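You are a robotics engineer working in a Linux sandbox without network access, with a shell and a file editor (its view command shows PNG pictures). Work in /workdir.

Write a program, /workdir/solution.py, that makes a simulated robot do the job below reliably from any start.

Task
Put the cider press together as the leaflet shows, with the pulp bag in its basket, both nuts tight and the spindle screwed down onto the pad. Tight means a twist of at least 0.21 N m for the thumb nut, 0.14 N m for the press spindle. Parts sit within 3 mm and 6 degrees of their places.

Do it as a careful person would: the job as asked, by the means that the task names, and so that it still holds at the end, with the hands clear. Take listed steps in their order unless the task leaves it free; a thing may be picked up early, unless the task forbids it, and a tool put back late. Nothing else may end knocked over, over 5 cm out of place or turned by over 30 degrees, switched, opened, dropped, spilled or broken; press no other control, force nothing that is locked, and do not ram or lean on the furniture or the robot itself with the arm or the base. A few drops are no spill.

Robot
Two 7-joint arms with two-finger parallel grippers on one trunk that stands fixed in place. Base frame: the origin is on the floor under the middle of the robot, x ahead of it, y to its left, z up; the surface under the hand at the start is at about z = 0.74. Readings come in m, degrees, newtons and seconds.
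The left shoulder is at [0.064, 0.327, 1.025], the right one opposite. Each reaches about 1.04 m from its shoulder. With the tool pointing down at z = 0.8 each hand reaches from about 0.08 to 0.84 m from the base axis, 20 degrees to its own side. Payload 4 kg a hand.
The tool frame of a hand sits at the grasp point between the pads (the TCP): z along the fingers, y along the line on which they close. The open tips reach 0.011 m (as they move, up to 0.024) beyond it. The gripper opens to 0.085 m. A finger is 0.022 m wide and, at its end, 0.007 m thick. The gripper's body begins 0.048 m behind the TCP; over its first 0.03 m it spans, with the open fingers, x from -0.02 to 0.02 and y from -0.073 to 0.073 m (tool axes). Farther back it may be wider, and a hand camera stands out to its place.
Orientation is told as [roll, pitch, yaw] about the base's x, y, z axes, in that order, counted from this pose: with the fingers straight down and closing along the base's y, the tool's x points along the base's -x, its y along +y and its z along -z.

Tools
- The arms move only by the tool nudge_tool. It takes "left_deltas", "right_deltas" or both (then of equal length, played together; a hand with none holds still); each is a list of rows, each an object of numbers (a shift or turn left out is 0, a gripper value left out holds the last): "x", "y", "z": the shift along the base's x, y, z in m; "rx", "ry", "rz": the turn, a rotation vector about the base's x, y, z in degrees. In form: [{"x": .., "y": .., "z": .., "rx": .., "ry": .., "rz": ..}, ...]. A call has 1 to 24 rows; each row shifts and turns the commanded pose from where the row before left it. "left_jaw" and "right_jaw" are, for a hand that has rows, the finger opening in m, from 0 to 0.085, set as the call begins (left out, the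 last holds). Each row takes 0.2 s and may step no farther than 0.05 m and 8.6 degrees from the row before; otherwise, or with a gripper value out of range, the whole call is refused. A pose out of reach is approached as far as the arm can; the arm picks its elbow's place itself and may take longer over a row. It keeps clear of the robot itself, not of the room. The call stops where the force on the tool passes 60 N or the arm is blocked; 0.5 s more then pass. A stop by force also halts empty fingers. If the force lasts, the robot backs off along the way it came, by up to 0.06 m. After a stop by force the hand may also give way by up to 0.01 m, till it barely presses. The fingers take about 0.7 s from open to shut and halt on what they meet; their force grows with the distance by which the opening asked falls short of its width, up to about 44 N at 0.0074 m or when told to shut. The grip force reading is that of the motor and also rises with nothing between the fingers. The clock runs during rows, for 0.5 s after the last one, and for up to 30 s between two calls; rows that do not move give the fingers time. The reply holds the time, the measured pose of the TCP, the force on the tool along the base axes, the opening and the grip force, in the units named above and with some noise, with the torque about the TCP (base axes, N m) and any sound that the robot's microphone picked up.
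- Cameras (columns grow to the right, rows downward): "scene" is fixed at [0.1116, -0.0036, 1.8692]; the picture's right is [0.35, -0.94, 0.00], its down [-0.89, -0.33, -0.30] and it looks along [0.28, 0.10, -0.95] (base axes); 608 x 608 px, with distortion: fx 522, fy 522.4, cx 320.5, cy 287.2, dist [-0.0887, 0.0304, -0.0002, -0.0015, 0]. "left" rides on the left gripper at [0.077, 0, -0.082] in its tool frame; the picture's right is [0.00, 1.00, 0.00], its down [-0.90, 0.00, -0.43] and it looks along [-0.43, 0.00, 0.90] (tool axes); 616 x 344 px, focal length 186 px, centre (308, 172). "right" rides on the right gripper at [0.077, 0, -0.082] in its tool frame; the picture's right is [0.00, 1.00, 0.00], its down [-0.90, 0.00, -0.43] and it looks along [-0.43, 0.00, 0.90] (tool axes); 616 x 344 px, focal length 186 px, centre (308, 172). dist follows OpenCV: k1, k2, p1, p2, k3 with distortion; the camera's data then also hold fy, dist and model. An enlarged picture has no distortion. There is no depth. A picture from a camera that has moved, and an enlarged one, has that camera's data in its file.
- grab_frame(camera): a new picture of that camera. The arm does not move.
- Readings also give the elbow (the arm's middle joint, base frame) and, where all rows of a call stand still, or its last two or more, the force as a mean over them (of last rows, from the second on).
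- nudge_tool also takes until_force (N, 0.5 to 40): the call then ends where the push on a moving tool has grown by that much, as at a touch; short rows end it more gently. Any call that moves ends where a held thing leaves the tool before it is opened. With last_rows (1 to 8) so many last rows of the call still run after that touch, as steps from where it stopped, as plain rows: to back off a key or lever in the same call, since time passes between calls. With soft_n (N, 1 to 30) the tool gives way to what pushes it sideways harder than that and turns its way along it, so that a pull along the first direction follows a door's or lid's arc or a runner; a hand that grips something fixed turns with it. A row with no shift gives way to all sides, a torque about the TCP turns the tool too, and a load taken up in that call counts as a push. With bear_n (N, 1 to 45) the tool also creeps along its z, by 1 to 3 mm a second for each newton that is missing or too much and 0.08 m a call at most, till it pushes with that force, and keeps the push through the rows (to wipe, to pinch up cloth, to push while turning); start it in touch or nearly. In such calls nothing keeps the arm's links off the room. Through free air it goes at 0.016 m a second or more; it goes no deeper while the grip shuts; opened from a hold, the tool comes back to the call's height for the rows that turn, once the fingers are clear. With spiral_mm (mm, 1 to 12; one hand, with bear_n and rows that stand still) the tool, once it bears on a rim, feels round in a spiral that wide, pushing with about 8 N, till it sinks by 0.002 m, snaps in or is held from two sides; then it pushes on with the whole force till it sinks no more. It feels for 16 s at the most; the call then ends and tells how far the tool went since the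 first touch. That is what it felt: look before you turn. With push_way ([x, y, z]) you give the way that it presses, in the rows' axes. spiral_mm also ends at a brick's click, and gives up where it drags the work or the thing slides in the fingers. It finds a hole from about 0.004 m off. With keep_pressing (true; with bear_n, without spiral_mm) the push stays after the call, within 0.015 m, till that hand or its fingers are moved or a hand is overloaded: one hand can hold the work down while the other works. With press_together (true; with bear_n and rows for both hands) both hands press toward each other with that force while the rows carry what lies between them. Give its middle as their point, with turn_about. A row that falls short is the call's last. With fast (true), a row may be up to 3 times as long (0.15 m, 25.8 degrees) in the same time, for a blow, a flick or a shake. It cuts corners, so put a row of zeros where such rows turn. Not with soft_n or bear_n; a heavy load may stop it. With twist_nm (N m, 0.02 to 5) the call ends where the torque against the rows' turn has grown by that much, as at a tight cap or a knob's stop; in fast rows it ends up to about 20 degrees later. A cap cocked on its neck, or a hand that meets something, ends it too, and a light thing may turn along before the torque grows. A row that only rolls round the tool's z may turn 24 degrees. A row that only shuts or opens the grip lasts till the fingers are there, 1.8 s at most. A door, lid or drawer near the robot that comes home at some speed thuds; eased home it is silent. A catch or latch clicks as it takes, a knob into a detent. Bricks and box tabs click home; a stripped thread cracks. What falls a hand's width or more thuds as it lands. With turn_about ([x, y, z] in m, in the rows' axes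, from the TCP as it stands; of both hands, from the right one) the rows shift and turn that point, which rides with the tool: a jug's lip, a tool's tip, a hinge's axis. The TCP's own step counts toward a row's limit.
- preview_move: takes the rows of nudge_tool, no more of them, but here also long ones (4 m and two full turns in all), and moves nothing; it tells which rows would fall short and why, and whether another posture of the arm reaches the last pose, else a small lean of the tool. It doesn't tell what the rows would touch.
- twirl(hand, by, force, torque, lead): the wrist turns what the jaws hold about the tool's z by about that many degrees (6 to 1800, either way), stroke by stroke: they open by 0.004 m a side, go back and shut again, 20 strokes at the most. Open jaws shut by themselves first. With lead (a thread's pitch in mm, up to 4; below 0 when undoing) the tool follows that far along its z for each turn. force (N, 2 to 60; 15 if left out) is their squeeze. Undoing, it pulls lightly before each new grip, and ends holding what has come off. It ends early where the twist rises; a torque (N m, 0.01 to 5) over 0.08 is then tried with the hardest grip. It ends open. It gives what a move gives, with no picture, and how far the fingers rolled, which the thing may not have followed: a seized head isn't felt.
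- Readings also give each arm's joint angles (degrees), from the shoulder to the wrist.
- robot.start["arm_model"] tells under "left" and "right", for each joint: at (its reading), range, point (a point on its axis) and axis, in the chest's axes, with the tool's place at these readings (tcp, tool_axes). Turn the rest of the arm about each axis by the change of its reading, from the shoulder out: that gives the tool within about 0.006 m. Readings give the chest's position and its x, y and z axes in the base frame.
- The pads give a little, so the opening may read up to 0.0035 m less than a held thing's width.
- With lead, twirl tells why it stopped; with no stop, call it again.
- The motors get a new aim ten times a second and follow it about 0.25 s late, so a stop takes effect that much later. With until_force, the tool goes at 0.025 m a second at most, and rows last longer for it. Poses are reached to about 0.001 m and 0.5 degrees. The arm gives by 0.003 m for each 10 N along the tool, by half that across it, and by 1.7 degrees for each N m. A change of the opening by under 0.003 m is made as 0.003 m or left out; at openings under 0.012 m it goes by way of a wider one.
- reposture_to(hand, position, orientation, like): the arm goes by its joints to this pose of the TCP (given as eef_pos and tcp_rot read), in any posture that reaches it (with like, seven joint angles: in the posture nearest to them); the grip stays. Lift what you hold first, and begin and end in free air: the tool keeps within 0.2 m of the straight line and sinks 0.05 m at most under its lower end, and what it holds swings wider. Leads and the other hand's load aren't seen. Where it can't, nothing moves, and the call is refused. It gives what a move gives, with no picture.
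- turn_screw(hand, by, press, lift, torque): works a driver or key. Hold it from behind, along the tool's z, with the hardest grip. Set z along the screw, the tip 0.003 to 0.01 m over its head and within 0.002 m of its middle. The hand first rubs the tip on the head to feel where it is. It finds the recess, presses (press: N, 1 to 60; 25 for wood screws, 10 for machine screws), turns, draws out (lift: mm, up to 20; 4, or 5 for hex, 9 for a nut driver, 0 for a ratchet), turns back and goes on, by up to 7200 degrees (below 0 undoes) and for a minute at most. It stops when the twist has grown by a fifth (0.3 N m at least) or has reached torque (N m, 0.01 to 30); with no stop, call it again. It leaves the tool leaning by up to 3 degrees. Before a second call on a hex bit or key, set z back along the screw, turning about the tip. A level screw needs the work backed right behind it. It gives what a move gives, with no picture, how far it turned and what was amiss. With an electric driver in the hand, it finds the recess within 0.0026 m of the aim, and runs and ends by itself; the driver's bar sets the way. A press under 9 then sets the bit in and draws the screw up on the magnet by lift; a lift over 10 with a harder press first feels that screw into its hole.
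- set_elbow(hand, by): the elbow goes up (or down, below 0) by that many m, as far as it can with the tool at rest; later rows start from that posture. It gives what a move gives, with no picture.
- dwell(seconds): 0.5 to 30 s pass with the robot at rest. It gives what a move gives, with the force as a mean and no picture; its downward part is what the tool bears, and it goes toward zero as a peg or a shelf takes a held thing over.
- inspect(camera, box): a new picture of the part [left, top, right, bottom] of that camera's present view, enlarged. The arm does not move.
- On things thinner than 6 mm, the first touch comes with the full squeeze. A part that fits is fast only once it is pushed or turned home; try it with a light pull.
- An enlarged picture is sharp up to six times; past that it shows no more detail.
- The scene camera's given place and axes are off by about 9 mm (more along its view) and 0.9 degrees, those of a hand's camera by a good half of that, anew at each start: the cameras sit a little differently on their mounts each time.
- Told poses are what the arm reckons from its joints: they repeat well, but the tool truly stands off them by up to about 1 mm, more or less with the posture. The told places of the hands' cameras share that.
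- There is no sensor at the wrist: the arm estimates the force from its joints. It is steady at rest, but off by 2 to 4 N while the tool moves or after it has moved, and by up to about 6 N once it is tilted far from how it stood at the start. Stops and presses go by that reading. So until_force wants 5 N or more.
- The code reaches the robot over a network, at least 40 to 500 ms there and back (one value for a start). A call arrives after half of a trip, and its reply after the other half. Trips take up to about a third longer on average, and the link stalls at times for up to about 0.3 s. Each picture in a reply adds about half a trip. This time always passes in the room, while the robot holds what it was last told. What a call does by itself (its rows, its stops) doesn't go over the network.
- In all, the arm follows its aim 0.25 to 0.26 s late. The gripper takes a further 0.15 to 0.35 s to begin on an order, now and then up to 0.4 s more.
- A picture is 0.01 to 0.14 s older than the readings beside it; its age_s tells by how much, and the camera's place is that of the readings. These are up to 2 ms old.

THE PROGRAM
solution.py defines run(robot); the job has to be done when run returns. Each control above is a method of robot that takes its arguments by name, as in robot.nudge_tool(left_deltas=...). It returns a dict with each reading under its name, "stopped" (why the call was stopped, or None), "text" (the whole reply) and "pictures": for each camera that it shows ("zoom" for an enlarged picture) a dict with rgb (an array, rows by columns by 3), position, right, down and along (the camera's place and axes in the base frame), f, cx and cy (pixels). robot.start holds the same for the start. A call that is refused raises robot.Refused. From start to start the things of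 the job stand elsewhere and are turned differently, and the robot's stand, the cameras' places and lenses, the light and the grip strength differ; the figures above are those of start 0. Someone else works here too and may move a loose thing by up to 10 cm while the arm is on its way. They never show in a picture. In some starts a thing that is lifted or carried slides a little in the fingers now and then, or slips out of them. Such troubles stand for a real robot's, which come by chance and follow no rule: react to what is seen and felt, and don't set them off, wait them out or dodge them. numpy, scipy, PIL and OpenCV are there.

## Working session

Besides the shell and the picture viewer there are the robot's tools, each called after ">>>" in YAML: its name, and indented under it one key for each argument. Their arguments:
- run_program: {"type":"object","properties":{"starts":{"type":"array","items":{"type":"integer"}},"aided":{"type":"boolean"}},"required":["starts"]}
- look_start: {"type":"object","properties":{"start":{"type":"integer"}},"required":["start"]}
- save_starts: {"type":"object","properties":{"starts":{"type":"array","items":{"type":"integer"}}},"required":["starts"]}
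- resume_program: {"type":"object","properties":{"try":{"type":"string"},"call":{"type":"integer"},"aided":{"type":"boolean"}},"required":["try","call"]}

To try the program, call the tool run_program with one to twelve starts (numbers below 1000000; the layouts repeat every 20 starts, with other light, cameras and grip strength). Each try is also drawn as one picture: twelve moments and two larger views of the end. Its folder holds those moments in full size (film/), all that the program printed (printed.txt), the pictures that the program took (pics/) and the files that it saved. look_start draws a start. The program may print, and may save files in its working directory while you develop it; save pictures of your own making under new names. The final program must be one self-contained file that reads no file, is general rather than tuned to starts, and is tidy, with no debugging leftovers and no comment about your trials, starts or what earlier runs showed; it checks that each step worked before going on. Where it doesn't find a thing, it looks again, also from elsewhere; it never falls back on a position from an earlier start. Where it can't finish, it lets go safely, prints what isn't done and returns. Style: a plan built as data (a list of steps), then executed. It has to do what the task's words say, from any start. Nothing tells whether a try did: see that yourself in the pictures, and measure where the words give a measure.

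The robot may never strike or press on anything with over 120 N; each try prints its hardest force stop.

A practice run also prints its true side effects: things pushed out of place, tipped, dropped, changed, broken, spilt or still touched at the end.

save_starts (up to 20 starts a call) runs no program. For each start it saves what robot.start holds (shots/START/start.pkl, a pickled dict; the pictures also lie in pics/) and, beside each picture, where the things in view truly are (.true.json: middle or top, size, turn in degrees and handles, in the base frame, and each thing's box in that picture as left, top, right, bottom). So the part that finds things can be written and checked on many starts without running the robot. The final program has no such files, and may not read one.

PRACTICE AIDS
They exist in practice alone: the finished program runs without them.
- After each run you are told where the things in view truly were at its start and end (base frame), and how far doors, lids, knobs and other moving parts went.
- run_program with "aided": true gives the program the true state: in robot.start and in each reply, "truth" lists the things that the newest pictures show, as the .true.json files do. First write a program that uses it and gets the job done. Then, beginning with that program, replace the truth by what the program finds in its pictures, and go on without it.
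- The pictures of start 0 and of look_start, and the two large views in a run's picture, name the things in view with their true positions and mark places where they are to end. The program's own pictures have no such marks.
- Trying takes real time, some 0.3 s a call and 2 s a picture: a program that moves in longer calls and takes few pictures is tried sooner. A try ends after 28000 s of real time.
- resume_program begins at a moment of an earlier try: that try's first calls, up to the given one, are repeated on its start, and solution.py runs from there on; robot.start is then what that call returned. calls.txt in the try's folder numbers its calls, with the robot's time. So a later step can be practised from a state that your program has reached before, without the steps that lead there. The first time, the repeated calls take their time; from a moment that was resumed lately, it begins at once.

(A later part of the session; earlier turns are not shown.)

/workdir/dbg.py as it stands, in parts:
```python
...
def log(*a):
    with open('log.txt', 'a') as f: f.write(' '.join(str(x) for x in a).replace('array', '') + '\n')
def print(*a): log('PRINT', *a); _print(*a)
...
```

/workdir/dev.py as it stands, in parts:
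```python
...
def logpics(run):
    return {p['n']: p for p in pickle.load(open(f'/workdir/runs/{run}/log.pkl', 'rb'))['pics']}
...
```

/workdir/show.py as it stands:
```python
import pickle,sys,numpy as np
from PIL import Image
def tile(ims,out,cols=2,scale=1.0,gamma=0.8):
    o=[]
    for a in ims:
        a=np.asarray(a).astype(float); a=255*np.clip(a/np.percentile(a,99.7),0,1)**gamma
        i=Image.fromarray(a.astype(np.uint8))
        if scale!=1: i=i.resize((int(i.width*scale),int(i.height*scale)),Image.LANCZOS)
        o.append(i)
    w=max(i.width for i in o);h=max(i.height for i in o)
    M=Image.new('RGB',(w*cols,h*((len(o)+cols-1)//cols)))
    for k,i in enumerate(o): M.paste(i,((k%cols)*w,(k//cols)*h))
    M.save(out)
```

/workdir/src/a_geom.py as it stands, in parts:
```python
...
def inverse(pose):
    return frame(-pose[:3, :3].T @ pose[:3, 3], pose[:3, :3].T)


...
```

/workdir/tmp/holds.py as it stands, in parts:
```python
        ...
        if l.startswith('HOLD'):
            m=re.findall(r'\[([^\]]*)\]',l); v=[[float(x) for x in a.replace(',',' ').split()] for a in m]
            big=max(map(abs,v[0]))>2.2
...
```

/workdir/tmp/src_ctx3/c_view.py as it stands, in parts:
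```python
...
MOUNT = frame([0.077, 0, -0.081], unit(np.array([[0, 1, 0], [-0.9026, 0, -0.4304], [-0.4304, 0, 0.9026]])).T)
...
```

```bash
cd /workdir && for k in 10 11 12 13; do ./S 023_start5 $k 200 | grep -v "^ refine\|CHOOSE\|LOCATE"; done; for d in runs/023*; do awk '/^STEP/{on=($2==10)} on' $d/log.txt | grep -E "LOWER|CONFIRM" | cut -c1-120 | tr '\n' ' '; echo; done
```

```text
STEP 10 set the top hoop on the staves after call 242 cpu 35
HOLD [ 0.1 -0.5 -1.3 0.3 -0.4 -0.1] true-est [-0.6 -1.5 -1.6] yaw 0 tilt 0 c [0.426, -0.01, 0.897] PRIOR true-est [-1.1 -1.3 -0.1] yaw 0.1
#260 r 12r[0,0,-29.0,0,0,0] uf=10 p=[479.8 -30.8 893.8] e=[0.4 -0.3 13.8][-0.1 0.1 0. ] F=[-1 0 -2] Tz=-0.16 w=12.0 q7=23 STOP=felt
LOWER True [ 0.4 -0.3 7.8]
CONFIRM top hoop [-0.5 0.8 0. 0. 0. 0.3] 0.7 true-est [-1. -1.2 0.5] yaw 0.4 tilt 0 c [0.426, -0.008, 0.865]
STEP 11 put the pulp bag in the basket after call 263 cpu 36
#265 repost r p=[419.7 -450.2 1080.1] e=[-0.3 -0.2 0.1][0.2 0. -0. ] F=[0 0 -2] Tz=-0.02 w=28.1 q7=104
HOLD [ 0.2 0.2 -0.7 0.4 0.2 -0.1] true-est [-0.3 0.6 -1.3] yaw -0.5 tilt 0 c [0.427, -0.008, 0.93] PRIOR true-est [-0. 0.3 -0.6] yaw -0.4
#285 l 24r[0,0,-59.1,0,0,0] uf=10 p=[427.2 -7.9 912.6] e=[-1. -0.4 -1.7][0. -0.2 -0.3] F=[2 -1 -3] Tz=-0.03 w=20.4 q7=1
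#286 l 17r[0,0,-41.9,0,0,0] uf=10 p=[427.7 -8.9 878.3] e=[-0.5 -1.4 5.9][0.1 -0.2 -0.1] F=[2 -2 -2] Tz=0.02 w=20.4 q7=0 STOP=felt
LOWER True [ 0.3 -0.4 0.6]
CONFIRM pulp bag [-0.5 0.3 0. 0. 0. 0. ] 0.49 true-est [-0.1 -1.2 0. ] yaw -0.5 tilt 0 c [0.427, -0.009, 0.826]
STEP 12 lay the pressing plate on the bag after call 289 cpu 37
#291 repost l p=[420. 450.4 1079.8] e=[0. 0.4 -0.2][0.2 0.2 0.2] F=[1 -1 0] Tz=-0.04 w=38.4 q7=104
HOLD [ 0.8 -0. -1.7 0.2 0.7 -0. ] true-est [-0.5 -2.1 -1.6] yaw -0.4 tilt 0 c [0.426, -0.01, 0.908] PRIOR true-est [-0.3 -1.3 0.2] yaw -0.3
#307 r 17r[0,0,-41.0,0,0,0] uf=10 p=[427. -8.5 885.2] e=[-0.9 -0.4 7.7][0.5 -0.1 0.1] F=[-1 1 -1] Tz=0.11 w=48.5 q7=17 STOP=felt
LOWER True [-0.9 -0.4 1.7]
CONFIRM pressing plate [-1.1 0.7 0. 0. 0. 0. ] 0.68 true-est [-1. -1. 0.] yaw -0.4 tilt 0 c [0.426, -0.009, 0.863]
STEP 13 set the pressure pad on the plate after call 310 cpu 38
HOLD [ 1.2 -0.1 -1.7 0.1 0.9 -0. ] true-est [-0.5 -1.9 -1.4] yaw -0.3 tilt 0 c [0.428, -0.009, 0.902] PRIOR true-est [-0.2 -0.7 0.3] yaw -0.3
#330 r 8r[0,0,-18.0,0,0,0] uf=10 p=[426.9 -8.6 903.2] e=[1.1 0.5 7.7][-0.2 -0.2 0. ] F=[-2 0 -2] Tz=-0.02 w=42.7 q7=19 STOP=felt
LOWER True [-0.1 0.7 1.8]
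CONFIRM pressure pad [-0.7 0. 0. 0. 0. 0. ] 0.66 true-est [-0.7 -0.6 0. ] yaw -0.5 tilt 0 c [0.426, -0.009, 0.88]
LOWER True [ 0.7 -0.   6.5] CONFIRM top hoop [ 0.9 -1.2  0.   0.   0.   0.2] 0.64 true-est [ 0.   0.8 -0.5] yaw -0.1 tilt 0 c [0.425, 0.1, 0.864] 
LOWER True [0.5 0.8 1.8] CONFIRM top hoop [ 0.1  0.9  0.   0.   0.  -0.3] 0.79 true-est [ 0.5 -0.6 -0.5] yaw -0.2 tilt 0 c [0.411, 0.096, 0.864] 
LOWER True [0.5 0.2 6.9] CONFIRM top hoop [-0.2  0.7  0.   0.   0.   0.2] 0.7 true-est [ 1.4 -0.4 -0.5] yaw -0.2 tilt 0 c [0.471, -0.006, 0.864] 
LOWER True [-0.2  0.2 -0.3] CONFIRM top hoop [0.3 1.  0.  0.  0.  0.3] 0.68 true-est [-1.  -1.3  0.5] yaw 0.2 tilt 0 c [0.391, 0.098, 0.865] 
LOWER True [ 0.4 -0.3  7.8] CONFIRM top hoop [-0.5  0.8  0.   0.   0.   0.3] 0.7 true-est [-1.  -1.2  0.5] yaw 0.4 tilt 0 c [0.426, -0.008, 0.865] 
LOWER True [ 1.  -0.2  7. ] CONFIRM top hoop [ 0.1  0.6  0.   0.   0.  -0.6] 0.67 true-est [-0.2  0.3 -0.5] yaw -0.2 tilt 0 c [0.501, -0.04, 0.864] 
LOWER True [0.4 0.3 6.9] CONFIRM top hoop [ 0.2  0.4  0.   0.   0.  -0.1] 0.7 true-est [ 0.4  0.4 -0.5] yaw 0.2 tilt 0 c [0.467, -0.001, 0.864] 
LOWER True [0.3 1.2 5.4] CONFIRM top hoop [0.  1.4 0.  0.  0.  0.4] 0.74 true-est [ 0.3 -0.4 -0.5] yaw -0.3 tilt 0 c [0.475, 0.075, 0.864] 
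```

```bash
cd /workdir && cat > tmp/conf.py <<'EOF'
from dev import *
import re
for d in sorted(glob.glob(f'/workdir/runs/{sys.argv[1]}*')):
    Q=logpics(d.split('/')[-1]); out=[]
    T=None
    for n,p in Q.items():
        t={x['name']:x for x in p['truth'] if 'centre' in x}
        if 'press base' in t and 'cross beam' in t and t['cross beam']['centre'][2]>0.89 and 'pocket ring' in t and 'pressure pad' in t: T=t
    if T is None: print(d[-7:],'none'); continue
    c=np.array(T['press base']['centre']); y=math.radians(T['press base']['yaw']); c=c[:2]+0.0113*np.array([-math.sin(y),math.cos(y)])
    print(d[-7:],*[f"{k.split()[-1]} {np.round(1e3*(np.array(T[k]['centre'][:2])-c)).astype(int)}{round(1e3*T[k]['centre'][2])} t{T[k].get('tilt')}" for k in ('pocket ring','top hoop','pulp bag','pressing plate','pressure pad','cross beam') if k in T])
EOF
./py tmp/conf.py 023; ./py -c "
from dev import *
Q=logpics('023_start5'); p=list(Q.values())[5]
for t in p['truth']: print({k:v for k,v in t.items() if k!='box'})" | awk '!s[$2 $3]++' | cut -c1-200
```

```text
_start0 ring [0 0]788 t0 hoop [1 0]864 t0 bag [1 0]826 t0 plate [-1  0]863 t0 pad [-1  0]880 t0 beam [1 1]904 t0
_start1 ring [ 0 -1]788 t0 hoop [-1  0]864 t0 bag [0 0]826 t0 plate [0 0]863 t0 pad [0 0]880 t0 beam [1 0]904 t0
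_start2 ring [1 1]788 t0 hoop [1 1]864 t0 bag [1 1]826 t0 plate [ 0 -1]863 t0 pad [-1 -2]880 t0 beam [0 0]904 t0
_start3 ring [0 0]788 t0 hoop [0 0]864 t0 bag [0 0]826 t0 plate [ 0 -2]863 t0 pad [ 0 -2]880 t0 beam [0 0]904 t0
_start5 ring [ 1 -1]788 t0 hoop [0 0]864 t0 bag [1 0]826 t0 plate [ 0 -2]863 t0 pad [ 0 -1]880 t0 beam [ 0 -1]904 t0
_start6 ring [1 0]788 t0 hoop [2 1]864 t0 bag [ 0 -2]826 t0 plate [ 0 -2]863 t0 pad [ 0 -2]880 t0 beam [1 0]904 t0
_start7 ring [0 0]788 t0 hoop [0 0]864 t0 bag [1 0]826 t0 plate [ 1 -2]863 t0 pad [ 1 -2]880 t0 beam [1 0]904 t0
_start8 ring [0 0]788 t0 hoop [-1 -1]864 t0 bag [ 0 -1]826 t0 plate [ 0 -2]863 t0 pad [ 0 -2]880 t0 beam [0 0]904 t0
{'name': 'press base', 'centre': [0.427, 0.003, 0.831], 'size': [0.27, 0.207, 0.182], 'yaw': 177.0, 'tilt': 0, 'foot_top_z': [0.74, 0.922]}
{'name': 'pocket ring', 'centre': [0.299, 0.27, 0.752], 'size': [0.135, 0.135, 0.024], 'yaw': 80.0, 'tilt': 0, 'foot_top_z': [0.74, 0.764]}
{'name': 'stave', 'centre': [0.433, 0.439, 0.792], 'size': [0.033, 0.009, 0.092], 'yaw': -94.0, 'tilt': 0, 'foot_top_z': [0.746, 0.838]}
{'name': 'top hoop', 'centre': [0.327, -0.25, 0.75], 'size': [0.142, 0.142, 0.021], 'yaw': -85.0, 'tilt': 0, 'foot_top_z': [0.74, 0.761]}
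{'name': 'pulp bag', 'centre': [0.317, 0.452, 0.784], 'size': [0.081, 0.081, 0.088], 'yaw': -118.0, 'tilt': 0, 'foot_top_z': [0.74, 0.828]}
{'name': 'pressing plate', 'centre': [0.388, -0.429, 0.755], 'size': [0.092, 0.092, 0.03], 'yaw': -29.0, 'tilt': 0, 'foot_top_z': [0.74, 0.77]}
{'name': 'pressure pad', 'centre': [0.506, -0.228, 0.748], 'size': [0.044, 0.044, 0.016], 'yaw': -180.0, 'tilt': 0, 'foot_top_z': [0.74, 0.756]}
{'name': 'cross beam', 'centre': [0.591, -0.306, 0.748], 'size': [0.268, 0.034, 0.016], 'yaw': -176.0, 'tilt': 0, 'foot_top_z': [0.74, 0.756]}
{'name': 'thumb nut', 'centre': [0.632, -0.391, 0.747], 'size': [0.029, 0.029, 0.014], 'yaw': -143.0, 'tilt': 0, 'foot_top_z': [0.74, 0.754]}
```

```bash
cd /workdir && cat > tmp/st1.py <<'EOF'
from dev import *
import re
def nums(l): return [np.array([float(x) for x in a.replace(',',' ').split()]) for a in re.findall(r'\[([^\]]*)\]',l)]
for d in sorted(glob.glob(f'/workdir/runs/{sys.argv[1]}*')):
    Q=logpics(d.split('/')[-1]); R={}; last=None; first=False
    for l in open(d+'/log.txt'):
        if l.startswith('CAL'): print('   ',l.strip()[:70])
        m=re.match(r'#(\d+) inspec',l)
        if m: last=Q.get(int(m.group(1)))
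        if l.startswith('LOCATE') and 'true-est' in l:
            first=True; e=nums(l)[1]; T=last['told']@inverse(MOUNT)
            if np.abs(e).max()<4: R.setdefault((last['hand'],'loc'),[]).append(np.r_[e,e@T[:3,:3]])
        if l.startswith('HOLD') and 'true-est' in l and first:
            first=False; v=nums(l); T=last['told']@inverse(MOUNT)
            if np.abs(v[3]).max()<2.4: R.setdefault((last['hand'],'hold'),[]).append(np.r_[v[3],v[3]@T[:3,:3],v[0][:3]])
    for k in sorted(R): print(d[-7:],k,len(R[k]),np.mean(R[k],0).round(1),np.std(R[k],0).round(1))
EOF
./py tmp/st1.py 023 | sed 's/  */ /g'
```

```text
 CAL left [ 4.8 -2. -2.8 -0.7 -0.1 -0.2] [-0.66 -0.12 -0.17] 3.6s
 CAL right [-0.2 -1. 12.1 0.2 0.3 0.3] [0.25 0.3 0.27] 3.3s
_start0 ('left', 'hold') 8 [ 0.5 -1.3 -0.4 1.1 0. 0.3 0.1 0. -0.2] [0.4 0.6 0.2 0.8 0.7 0.3 0.6 0.1 0.7]
_start0 ('left', 'loc') 11 [ 0.4 -0.7 0. -0.1 0.3 -0. ] [0.4 0.3 0. 0.6 0.7 0. ]
_start0 ('right', 'hold') 3 [ 0.1 0.9 0.2 0.9 -0. -0.2 0.1 0.1 -0.6] [0.2 0.5 0.3 0.4 0.2 0.3 0.6 0.1 0.9]
_start0 ('right', 'loc') 4 [ 0.1 1.2 -0.1 0.8 -0.7 0.1] [0.3 0.3 0.2 0.3 0.7 0.2]
 CAL left [-3.1 -1.9 -0.9 0.2 0.3 -0.4] [ 0.22 0.29 -0.37] 3.4s
 CAL right [ 0.4 5.6 -8.4 0.1 0.1 -0.4] [ 0.08 0.11 -0.37] 3.2s
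_start1 ('left', 'hold') 8 [-0.3 -0.8 0.2 0. 0.5 -0.2 -0.1 0.1 -0.2] [0.5 0.4 0.4 0.7 0.6 0.4 0.6 0.1 0.6]
_start1 ('left', 'loc') 13 [-0.3 -0.4 0. -0.3 -0.2 0. ] [0.4 0.5 0. 0.6 0.3 0. ]
_start1 ('right', 'hold') 2 [ 1.1 0.4 0.2 0.5 1. -0.2 0.1 -0. -1.2] [0.2 0.2 0.2 0.4 0.1 0.1 0.5 0. 0.2]
_start1 ('right', 'loc') 3 [ 0.6 -0.2 -0.2 0.2 0.6 0.1] [0.2 0.3 0.2 0.3 0.3 0.3]
 CAL left [ 1.8 -1.6 -0.3 -0.1 -0.6 -0. ] [-0.14 -0.64 -0.02] 3.6s
 CAL right [-2.4 -0.8 1.9 0.3 0. -0.2] [ 0.32 0.02 -0.18] 3.4s
_start2 ('left', 'hold') 10 [-0.2 -1.1 -0.4 0.8 0.6 0.4 0.2 0.1 -0. ] [0.5 0.6 0.7 0.7 0.5 0.7 0.4 0.1 0.8]
_start2 ('left', 'loc') 11 [-0.3 -1.4 0. 0.3 0.4 -0. ] [0.4 0.4 0. 1.3 0.5 0. ]
_start2 ('right', 'hold') 4 [ 0.6 0.7 0. 0.9 -0.1 -0. 0.5 -0.1 -1.6] [0.4 0.2 0.4 0.1 0.4 0.4 0.5 0.2 0.2]
_start2 ('right', 'loc') 4 [ 0.5 0.2 -0.1 0.5 0.3 0.1] [0.4 0.4 0.2 0.3 0.3 0.2]
 CAL left [-1.9 -4.8 8.7 -0.1 -0. 0.3] [-0.06 -0.05 0.32] 3.5s
 CAL right [ 2.9 1.1 -6.6 -0.2 0.2 -0.9] [-0.19 0.22 -0.92] 3.2s
_start3 ('left', 'hold') 8 [-0. 0.5 -0.2 -0. -0.1 0.2 0.3 0.1 -0.3] [0.4 0.5 0.4 0.5 0.6 0.4 0.4 0.1 0.2]
_start3 ('left', 'loc') 11 [-0.2 0.6 0. -0. -0.3 -0. ] [0.2 0.5 0. 0.6 0.5 0. ]
_start3 ('right', 'hold') 3 [-0.1 -0.7 -0.2 -0.6 0.3 0.2 0.6 -0.1 -1.6] [0.2 0.3 0.3 0.2 0.3 0.3 0.6 0.1 0.3]
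_start3 ('right', 'loc') 5 [-0.4 -0.6 -0.2 -0.5 -0.1 0.2] [0.4 0.2 0.2 0.3 0.6 0.2]
 CAL left [ 2.9 -1.8 5.7 -0.3 -0.1 -0.6] [-0.33 -0.1 -0.63] 3.4s
 CAL right [-3.3 -0.2 1.3 -0.5 0. 0. ] [-0.47 0. 0.05] 3.2s
_start5 ('left', 'hold') 9 [ 0. 0.2 -0.3 -0.1 -0.1 0.3 -0. 0. -0.2] [0.4 0.3 0.3 0.3 0.5 0.3 0.3 0.1 0.4]
_start5 ('left', 'loc') 10 [ 0.5 0.1 0. 0. -0.6 0. ] [0.4 0.4 0. 0.3 0.3 0. ]
_start5 ('right', 'hold') 5 [-0.1 -1.1 0.2 -0.7 -0.1 -0.2 0.5 -0.1 -1.7] [0.7 0.2 0.3 0.8 0.8 0.3 0.5 0.2 0.3]
_start5 ('right', 'loc') 6 [-1.6 -0.7 -0.1 -1.8 0.2 0.1] [0.4 0.3 0.2 0.5 0.4 0.2]
 CAL left [-2.1 3.4 4.6 -0.2 0. 0.5] [-0.17 0.02 0.49] 3.6s
 CAL right [-3.8 0.7 1. 0.2 0.3 0.4] [0.16 0.27 0.45] 3.0s
_start6 ('left', 'hold') 10 [ 0.5 -1.2 0. 1.1 0.3 -0. -0.2 0. 0.4] [0.3 0.3 0.3 0.5 0.7 0.3 0.2 0.1 0.4]
_start6 ('left', 'loc') 10 [ 0.8 -1. 0. 0.9 -0.4 -0. ] [0.3 0.4 0. 0.8 0.5 0. ]
_start6 ('right', 'hold') 4 [-0.4 0.3 -0.2 0.2 -0.4 0.2 0.1 -0.2 -0.9] [0.2 0.3 0.2 0.4 0.2 0.2 0.6 0.1 0.6]
_start6 ('right', 'loc') 7 [-1.1 1.1 -0.2 -0.7 -1.1 0.2] [1.1 1.1 0.2 1. 1.5 0.3]
 CAL left [ 1.6 1.1 -2. -0.7 0. -0.4] [-0.68 0.03 -0.38] 3.8s
 CAL right [ 0.4 -7.3 3.9 0.1 -0.2 0.1] [ 0.06 -0.17 0.06] 3.3s
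_start7 ('left', 'hold') 8 [-1. -1. -0.6 0.8 0.7 0.6 -0.1 0.1 0.2] [0.5 0.4 0.4 1.1 0.5 0.4 0.6 0.2 0.5]
_start7 ('left', 'loc') 10 [-0.6 -1.6 0. 1.3 0.8 0. ] [0.5 0.3 0. 0.7 0.6 0. ]
_start7 ('right', 'hold') 5 [ 0.9 0.5 -0.4 0.5 0.2 0.4 0.8 -0.1 -1.1] [0.5 0.5 0.7 0.9 0.6 0.7 0.4 0.2 1. ]
_start7 ('right', 'loc') 5 [ 0.6 0.4 -0.1 0.6 -0.1 0.1] [0.2 0.3 0.2 0.3 0.2 0.2]
 CAL left [ 0.8 1.6 -2.9 0.1 0.1 -0.2] [ 0.11 0.14 -0.23] 3.7s
 CAL right [-3.2 4. -5.4 0.1 -0.1 -0.2] [ 0.12 -0.08 -0.15] 3.1s
_start8 ('left', 'hold') 11 [-1.1 0.7 -0. -0.7 0.6 0. -0.3 0.1 0.4] [0.5 0.4 0.4 0.8 0.8 0.4 0.6 0.1 0.7]
_start8 ('left', 'loc') 11 [-1.3 0.5 0. -0.8 1. -0. ] [0.3 0.3 0. 0.4 0.6 0. ]
_start8 ('right', 'hold') 4 [ 0.5 -0.1 -0.1 0.4 0.4 0.1 0.4 -0.2 -0.6] [0.7 0.6 0.4 0.7 0.5 0.4 0.4 0.3 0.5]
_start8 ('right', 'loc') 4 [ 0.6 0.2 -0.1 0.5 0.1 0.1] [0.4 0.2 0.2 0.5 0.3 0.2]
```

```bash
cd /workdir && ./S 023_start7 19 170 | grep -v "^ refine" | head -24; echo; ./S 023_start5 19 170 | grep -v "^ refine" | head -34; grep -n "inspec" runs/023_start7/log.txt | awk -F'[# ]' '$2>436 {printf "%s ",$2}'; echo;  grep -n "inspec" runs/023_start5/log.txt | awk -F'[# ]' '$2>488 {printf "%s ",$2}'
```

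```text
STEP 19 start the spindle on its thread after call 436 cpu 41
CHOOSE spindle left (0, 0, 48) yaw -62 lean 0 ('stage', ([0.3443, 0.2124, 0.7435])) 0.3s
#438 repost r p=[420. -450.2 1079.4] e=[0. -0.2 -0.6][-0. 0.1 0.1] F=[1 0 0] Tz=0.11 w=44.0 q7=104
LOCATE spindle [ 3.9 1.2 0.6 1.3 -3.4 -10.8] 0.4s
CHOOSE spindle left (0, 0, 48) yaw -67 lean 0 ('stage', ([0.3841, 0.232 , 0.7448])) 0.4s
LOCATE spindle [-0. 0.5 0. 0.1 0. 0.1] 0.4s
HOLD [-0.9 -0.1 4.1 -0.3 -7.2 0.4] PRIOR 
#463 l 5r[0,0,-11.0,0,0,0] uf=10 p=[379.8 183.1 767.9] e=[-0.1 0.1 3.9][-0.4 -0.2 0.2] F=[2 2 0] Tz=0.21 w=11.6 q7=-106 STOP=felt
LOWER True [ 0.4 0.3 -1.8]
CHOOSE spindle left (0, 0, 30) yaw 83 lean 24 ('stage', ([0.6199, 0.324 , 0.75 ])) 0.1s
LOCATE spindle [ 3.1 2.4 -1.6 2.8 -2.8 8.9] 0.5s
CHOOSE spindle left (0, 0, 48) yaw 81 lean 0 ('stage', ([0.4064, 0.2231, 0.7445])) 0.4s
LOCATE spindle [-0.7 -1.6 -0. -1.3 0.4 -0.6] 0.5s
HOLD [-1. -0. -1.1 0. 1.5 0.2] PRIOR 
#492 l 5r[0,0,-11.0,0,0,0] uf=10 p=[375.8 184.7 766.5] e=[0.5 -0.4 7. ][0. 0.3 -0. ] F=[1 2 -1] Tz=0.05 w=11.1 q7=51 STOP=felt
LOWER True [0.3 0. 1.2]
CHOOSE spindle left (0, 0, 32) yaw 51 lean 38 ('stage', ([0.6199, 0.324 , 0.75 ])) 0.1s
LOCATE spindle [ 2. -2.7 0.3 -1.7 -1.9 -1.3] 0.5s
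HOLD [-0. 0. -0.1 -0.4 2.1 0.3] PRIOR 
#517 l 12r[0,0,-28.0,0,0,0] uf=10 p=[604.4 333.2 818.2] e=[1.1 0.7 23.2][-0.1 -0.1 -0.1] F=[2 0 -1] Tz=-0.07 w=11.6 q7=35 STOP=felt
LOWER False [ 0.7 -0.6 17.4]
HOLD [ 1.7 0. -1.9 -0.5 0.2 0. ] PRIOR 
#530 l 12r[0,0,-28.0,0,0,0] uf=10 p=[604.1 332.8 818.2] e=[-0.1 -0. 25.6][0.3 -0.2 -0.1] F=[2 3 -1] Tz=-0.14 w=11.6 q7=35 STOP=felt
#531 l 2r[0,0,0,0,0,0] bear_n=10 spiral_mm=3 push_way=[0, 0, -1] p=[605. 332.1 815.9] e=[0.9 -0.7 -2.3][-0.3 0.3 -0.2] F=[3 1 6] Tz=-0.16 w=11.1 q7=33

STEP 19 start the spindle on its thread after call 488 cpu 47
CHOOSE spindle left (28, 0, 75) yaw -7 lean 0 ('stage', ([0.3253, 0.1839, 0.7462])) 0.3s
#490 repost r p=[419.7 -450.5 1079.6] e=[-0.3 -0.5 -0.4][-0. -0. 0.] F=[0 0 -1] Tz=0 w=43.9 q7=104
LOCATE spindle [-1. -1.3 -0.1 0.5 2.1 3.3] 0.5s
HOLD [ 0.1 -0.2 -1.5 0.6 -1.3 0.6] PRIOR 
#511 l 5r[0,0,-11.0,0,0,0] uf=10 p=[304.5 107. 764.7] e=[1.2 0.5 3.7][0.3 -0.1 -0.1] F=[2 -2 0] Tz=0 w=8.9 q7=-151 STOP=felt
LOWER True [ 0.3 0.4 -2. ]
CHOOSE spindle left (0, 0, 32) yaw -127 lean 45 ('stage', ([0.5205, 0.3343, 0.75 ])) 0.1s
LOCATE spindle [ 0.6 1. -1.5 0.6 -2.5 2.2] 0.6s
HOLD [-0.2 -0.2 -1.7 0.3 -2.5 -0.1] PRIOR 
#537 l 12r[0,0,-28.0,0,0,0] uf=10 p=[530.7 323.8 796.7] e=[0.8 -0.1 0.7][-0.1 0.3 -0.1] F=[1 -3 2] Tz=-0.15 w=11.5 q7=13
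LOWER True [ 0.9 -0.4 -4. ]
CHOOSE spindle left (0, 0, 85) yaw -119 lean 0 final 0.1s
LOCATE spindle [ 0.2 -0. -0. -0. 0. -2.7] 0.7s
HOLD [-0.6 -0. 0.3 -0.5 1.7 -0.2] PRIOR 
#559 l 7r[0,0,-17.0,0,0,0] uf=10 p=[428.1 -6.8 1003.7] e=[0. -0.2 10.3][0.2 -0.2 -0.2] F=[2 0 2] Tz=-0.2 w=24.5 q7=-139 STOP=felt
LOWER False [-0.1 -0.2 5.3]
HOLD [-0.2 -0.1 0.4 -0.1 0.4 -0.1] PRIOR 
#571 l 7r[0,0,-17.0,0,0,0] uf=10 p=[427.9 -7.1 1004. ] e=[-0.4 -0.8 11.2][-0. -0. 0.1] F=[1 -1 0] Tz=-0.03 w=24.5 q7=-139 STOP=felt
#572 l 2r[0,0,0,0,0,0] bear_n=10 spiral_mm=3 push_way=[0, 0, -1] p=[425.6 -5.4 1002.7] e=[-2.3 1.7 -1.3][-0.4 -0.3 0.6] F=[3 -2 5] Tz=0.02 w=24.5 q7=-138
LOWER False [-2.7 0.9 3.9]
HOLD [-1.4 -0.1 0.5 -0.6 2.3 0. ] PRIOR 
#584 l 7r[0,0,-17.0,0,0,0] uf=10 p=[427.1 -4.9 1002.8] e=[0. 0.6 9.9][-0. -0.2 -0. ] F=[2 -2 1] Tz=-0.13 w=24.5 q7=-135 STOP=felt
#585 l 2r[0,0,0,0,0,0] bear_n=10 spiral_mm=3 push_way=[0, 0, -1] p=[424.6 -5. 1002.2] e=[-2.5 -0.1 -0.6][-0.5 -0.6 0.9] F=[6 -2 6] Tz=-0.17 w=24.5 q7=-136
LOWER True [-3.1 -0.4 3. ]
#586 l 12r[4.2,-4.7,0,0,0,-90] bear_n=5 p=[426.6 -9.9 1002.4] e=[-2.2 -0.2 0.2][0.4 -0.7 -1. ] F=[2 -2 4] Tz=0.03 w=24.5 q7=-55
#587 l 12r[-4.7,-4.2,0,0,0,-90] bear_n=5 p=[422.4 -13.3 1002.2] e=[-1.7 0.6 -0.2][-0.5 -0.8 -1.3] F=[2 -1 3] Tz=-0.06 w=24.5 q7=22
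#588 l 12r[-4.2,4.7,0,0,0,-90] bear_n=5 p=[417.9 -8.1 1001.4] e=[-2. 1.1 -0.8][-0.7 0.2 -1.5] F=[3 -1 3] Tz=-0.03 w=24.5 q7=101
#590 l 9r[0,0,8.0,0,0,0] uf=7 p=[417.8 -8.2 1010.1] e=[-2.1 1. -1.3][-0.6 0.3 -1.4] F=[1 -2 -1] Tz=-0.09 w=24.5 q7=101
THREAD False [-4.5 0.7 11. ]
PRINT start the spindle on its thread: the spindle does not go into its place
HOLD [-0. -0. -0.5 -0.7 -1.2 0.2] PRIOR 
#604 l 7r[0,0,-17.0,0,0,0] uf=10 p=[426.9 -5.3 1002.3] e=[-0.2 -0.6 8.3][-0.1 0.3 0.3] F=[2 -2 2] Tz=0.01 w=24.5 q7=-134 STOP=felt
LOWER False [-0.1 -0.2 3.6]
440 442 444 446 455 456 458 459 467 469 471 473 483 484 486 487 496 498 506 507 509 510 520 521 523 524 534 535 537 538 546 550 552 554 558 560 562 566 568 570 
492 494 503 504 506 507 516 518 527 528 530 531 542 551 552 554 555 562 563 565 566 575 576 578 579 596 597 599 600 607 608 610 611 624 625 627 628 643 644 646 647 654 655 657 658 671 672 674 675 686 687 689 690 698 699 701 702 712 713 715 716 
```

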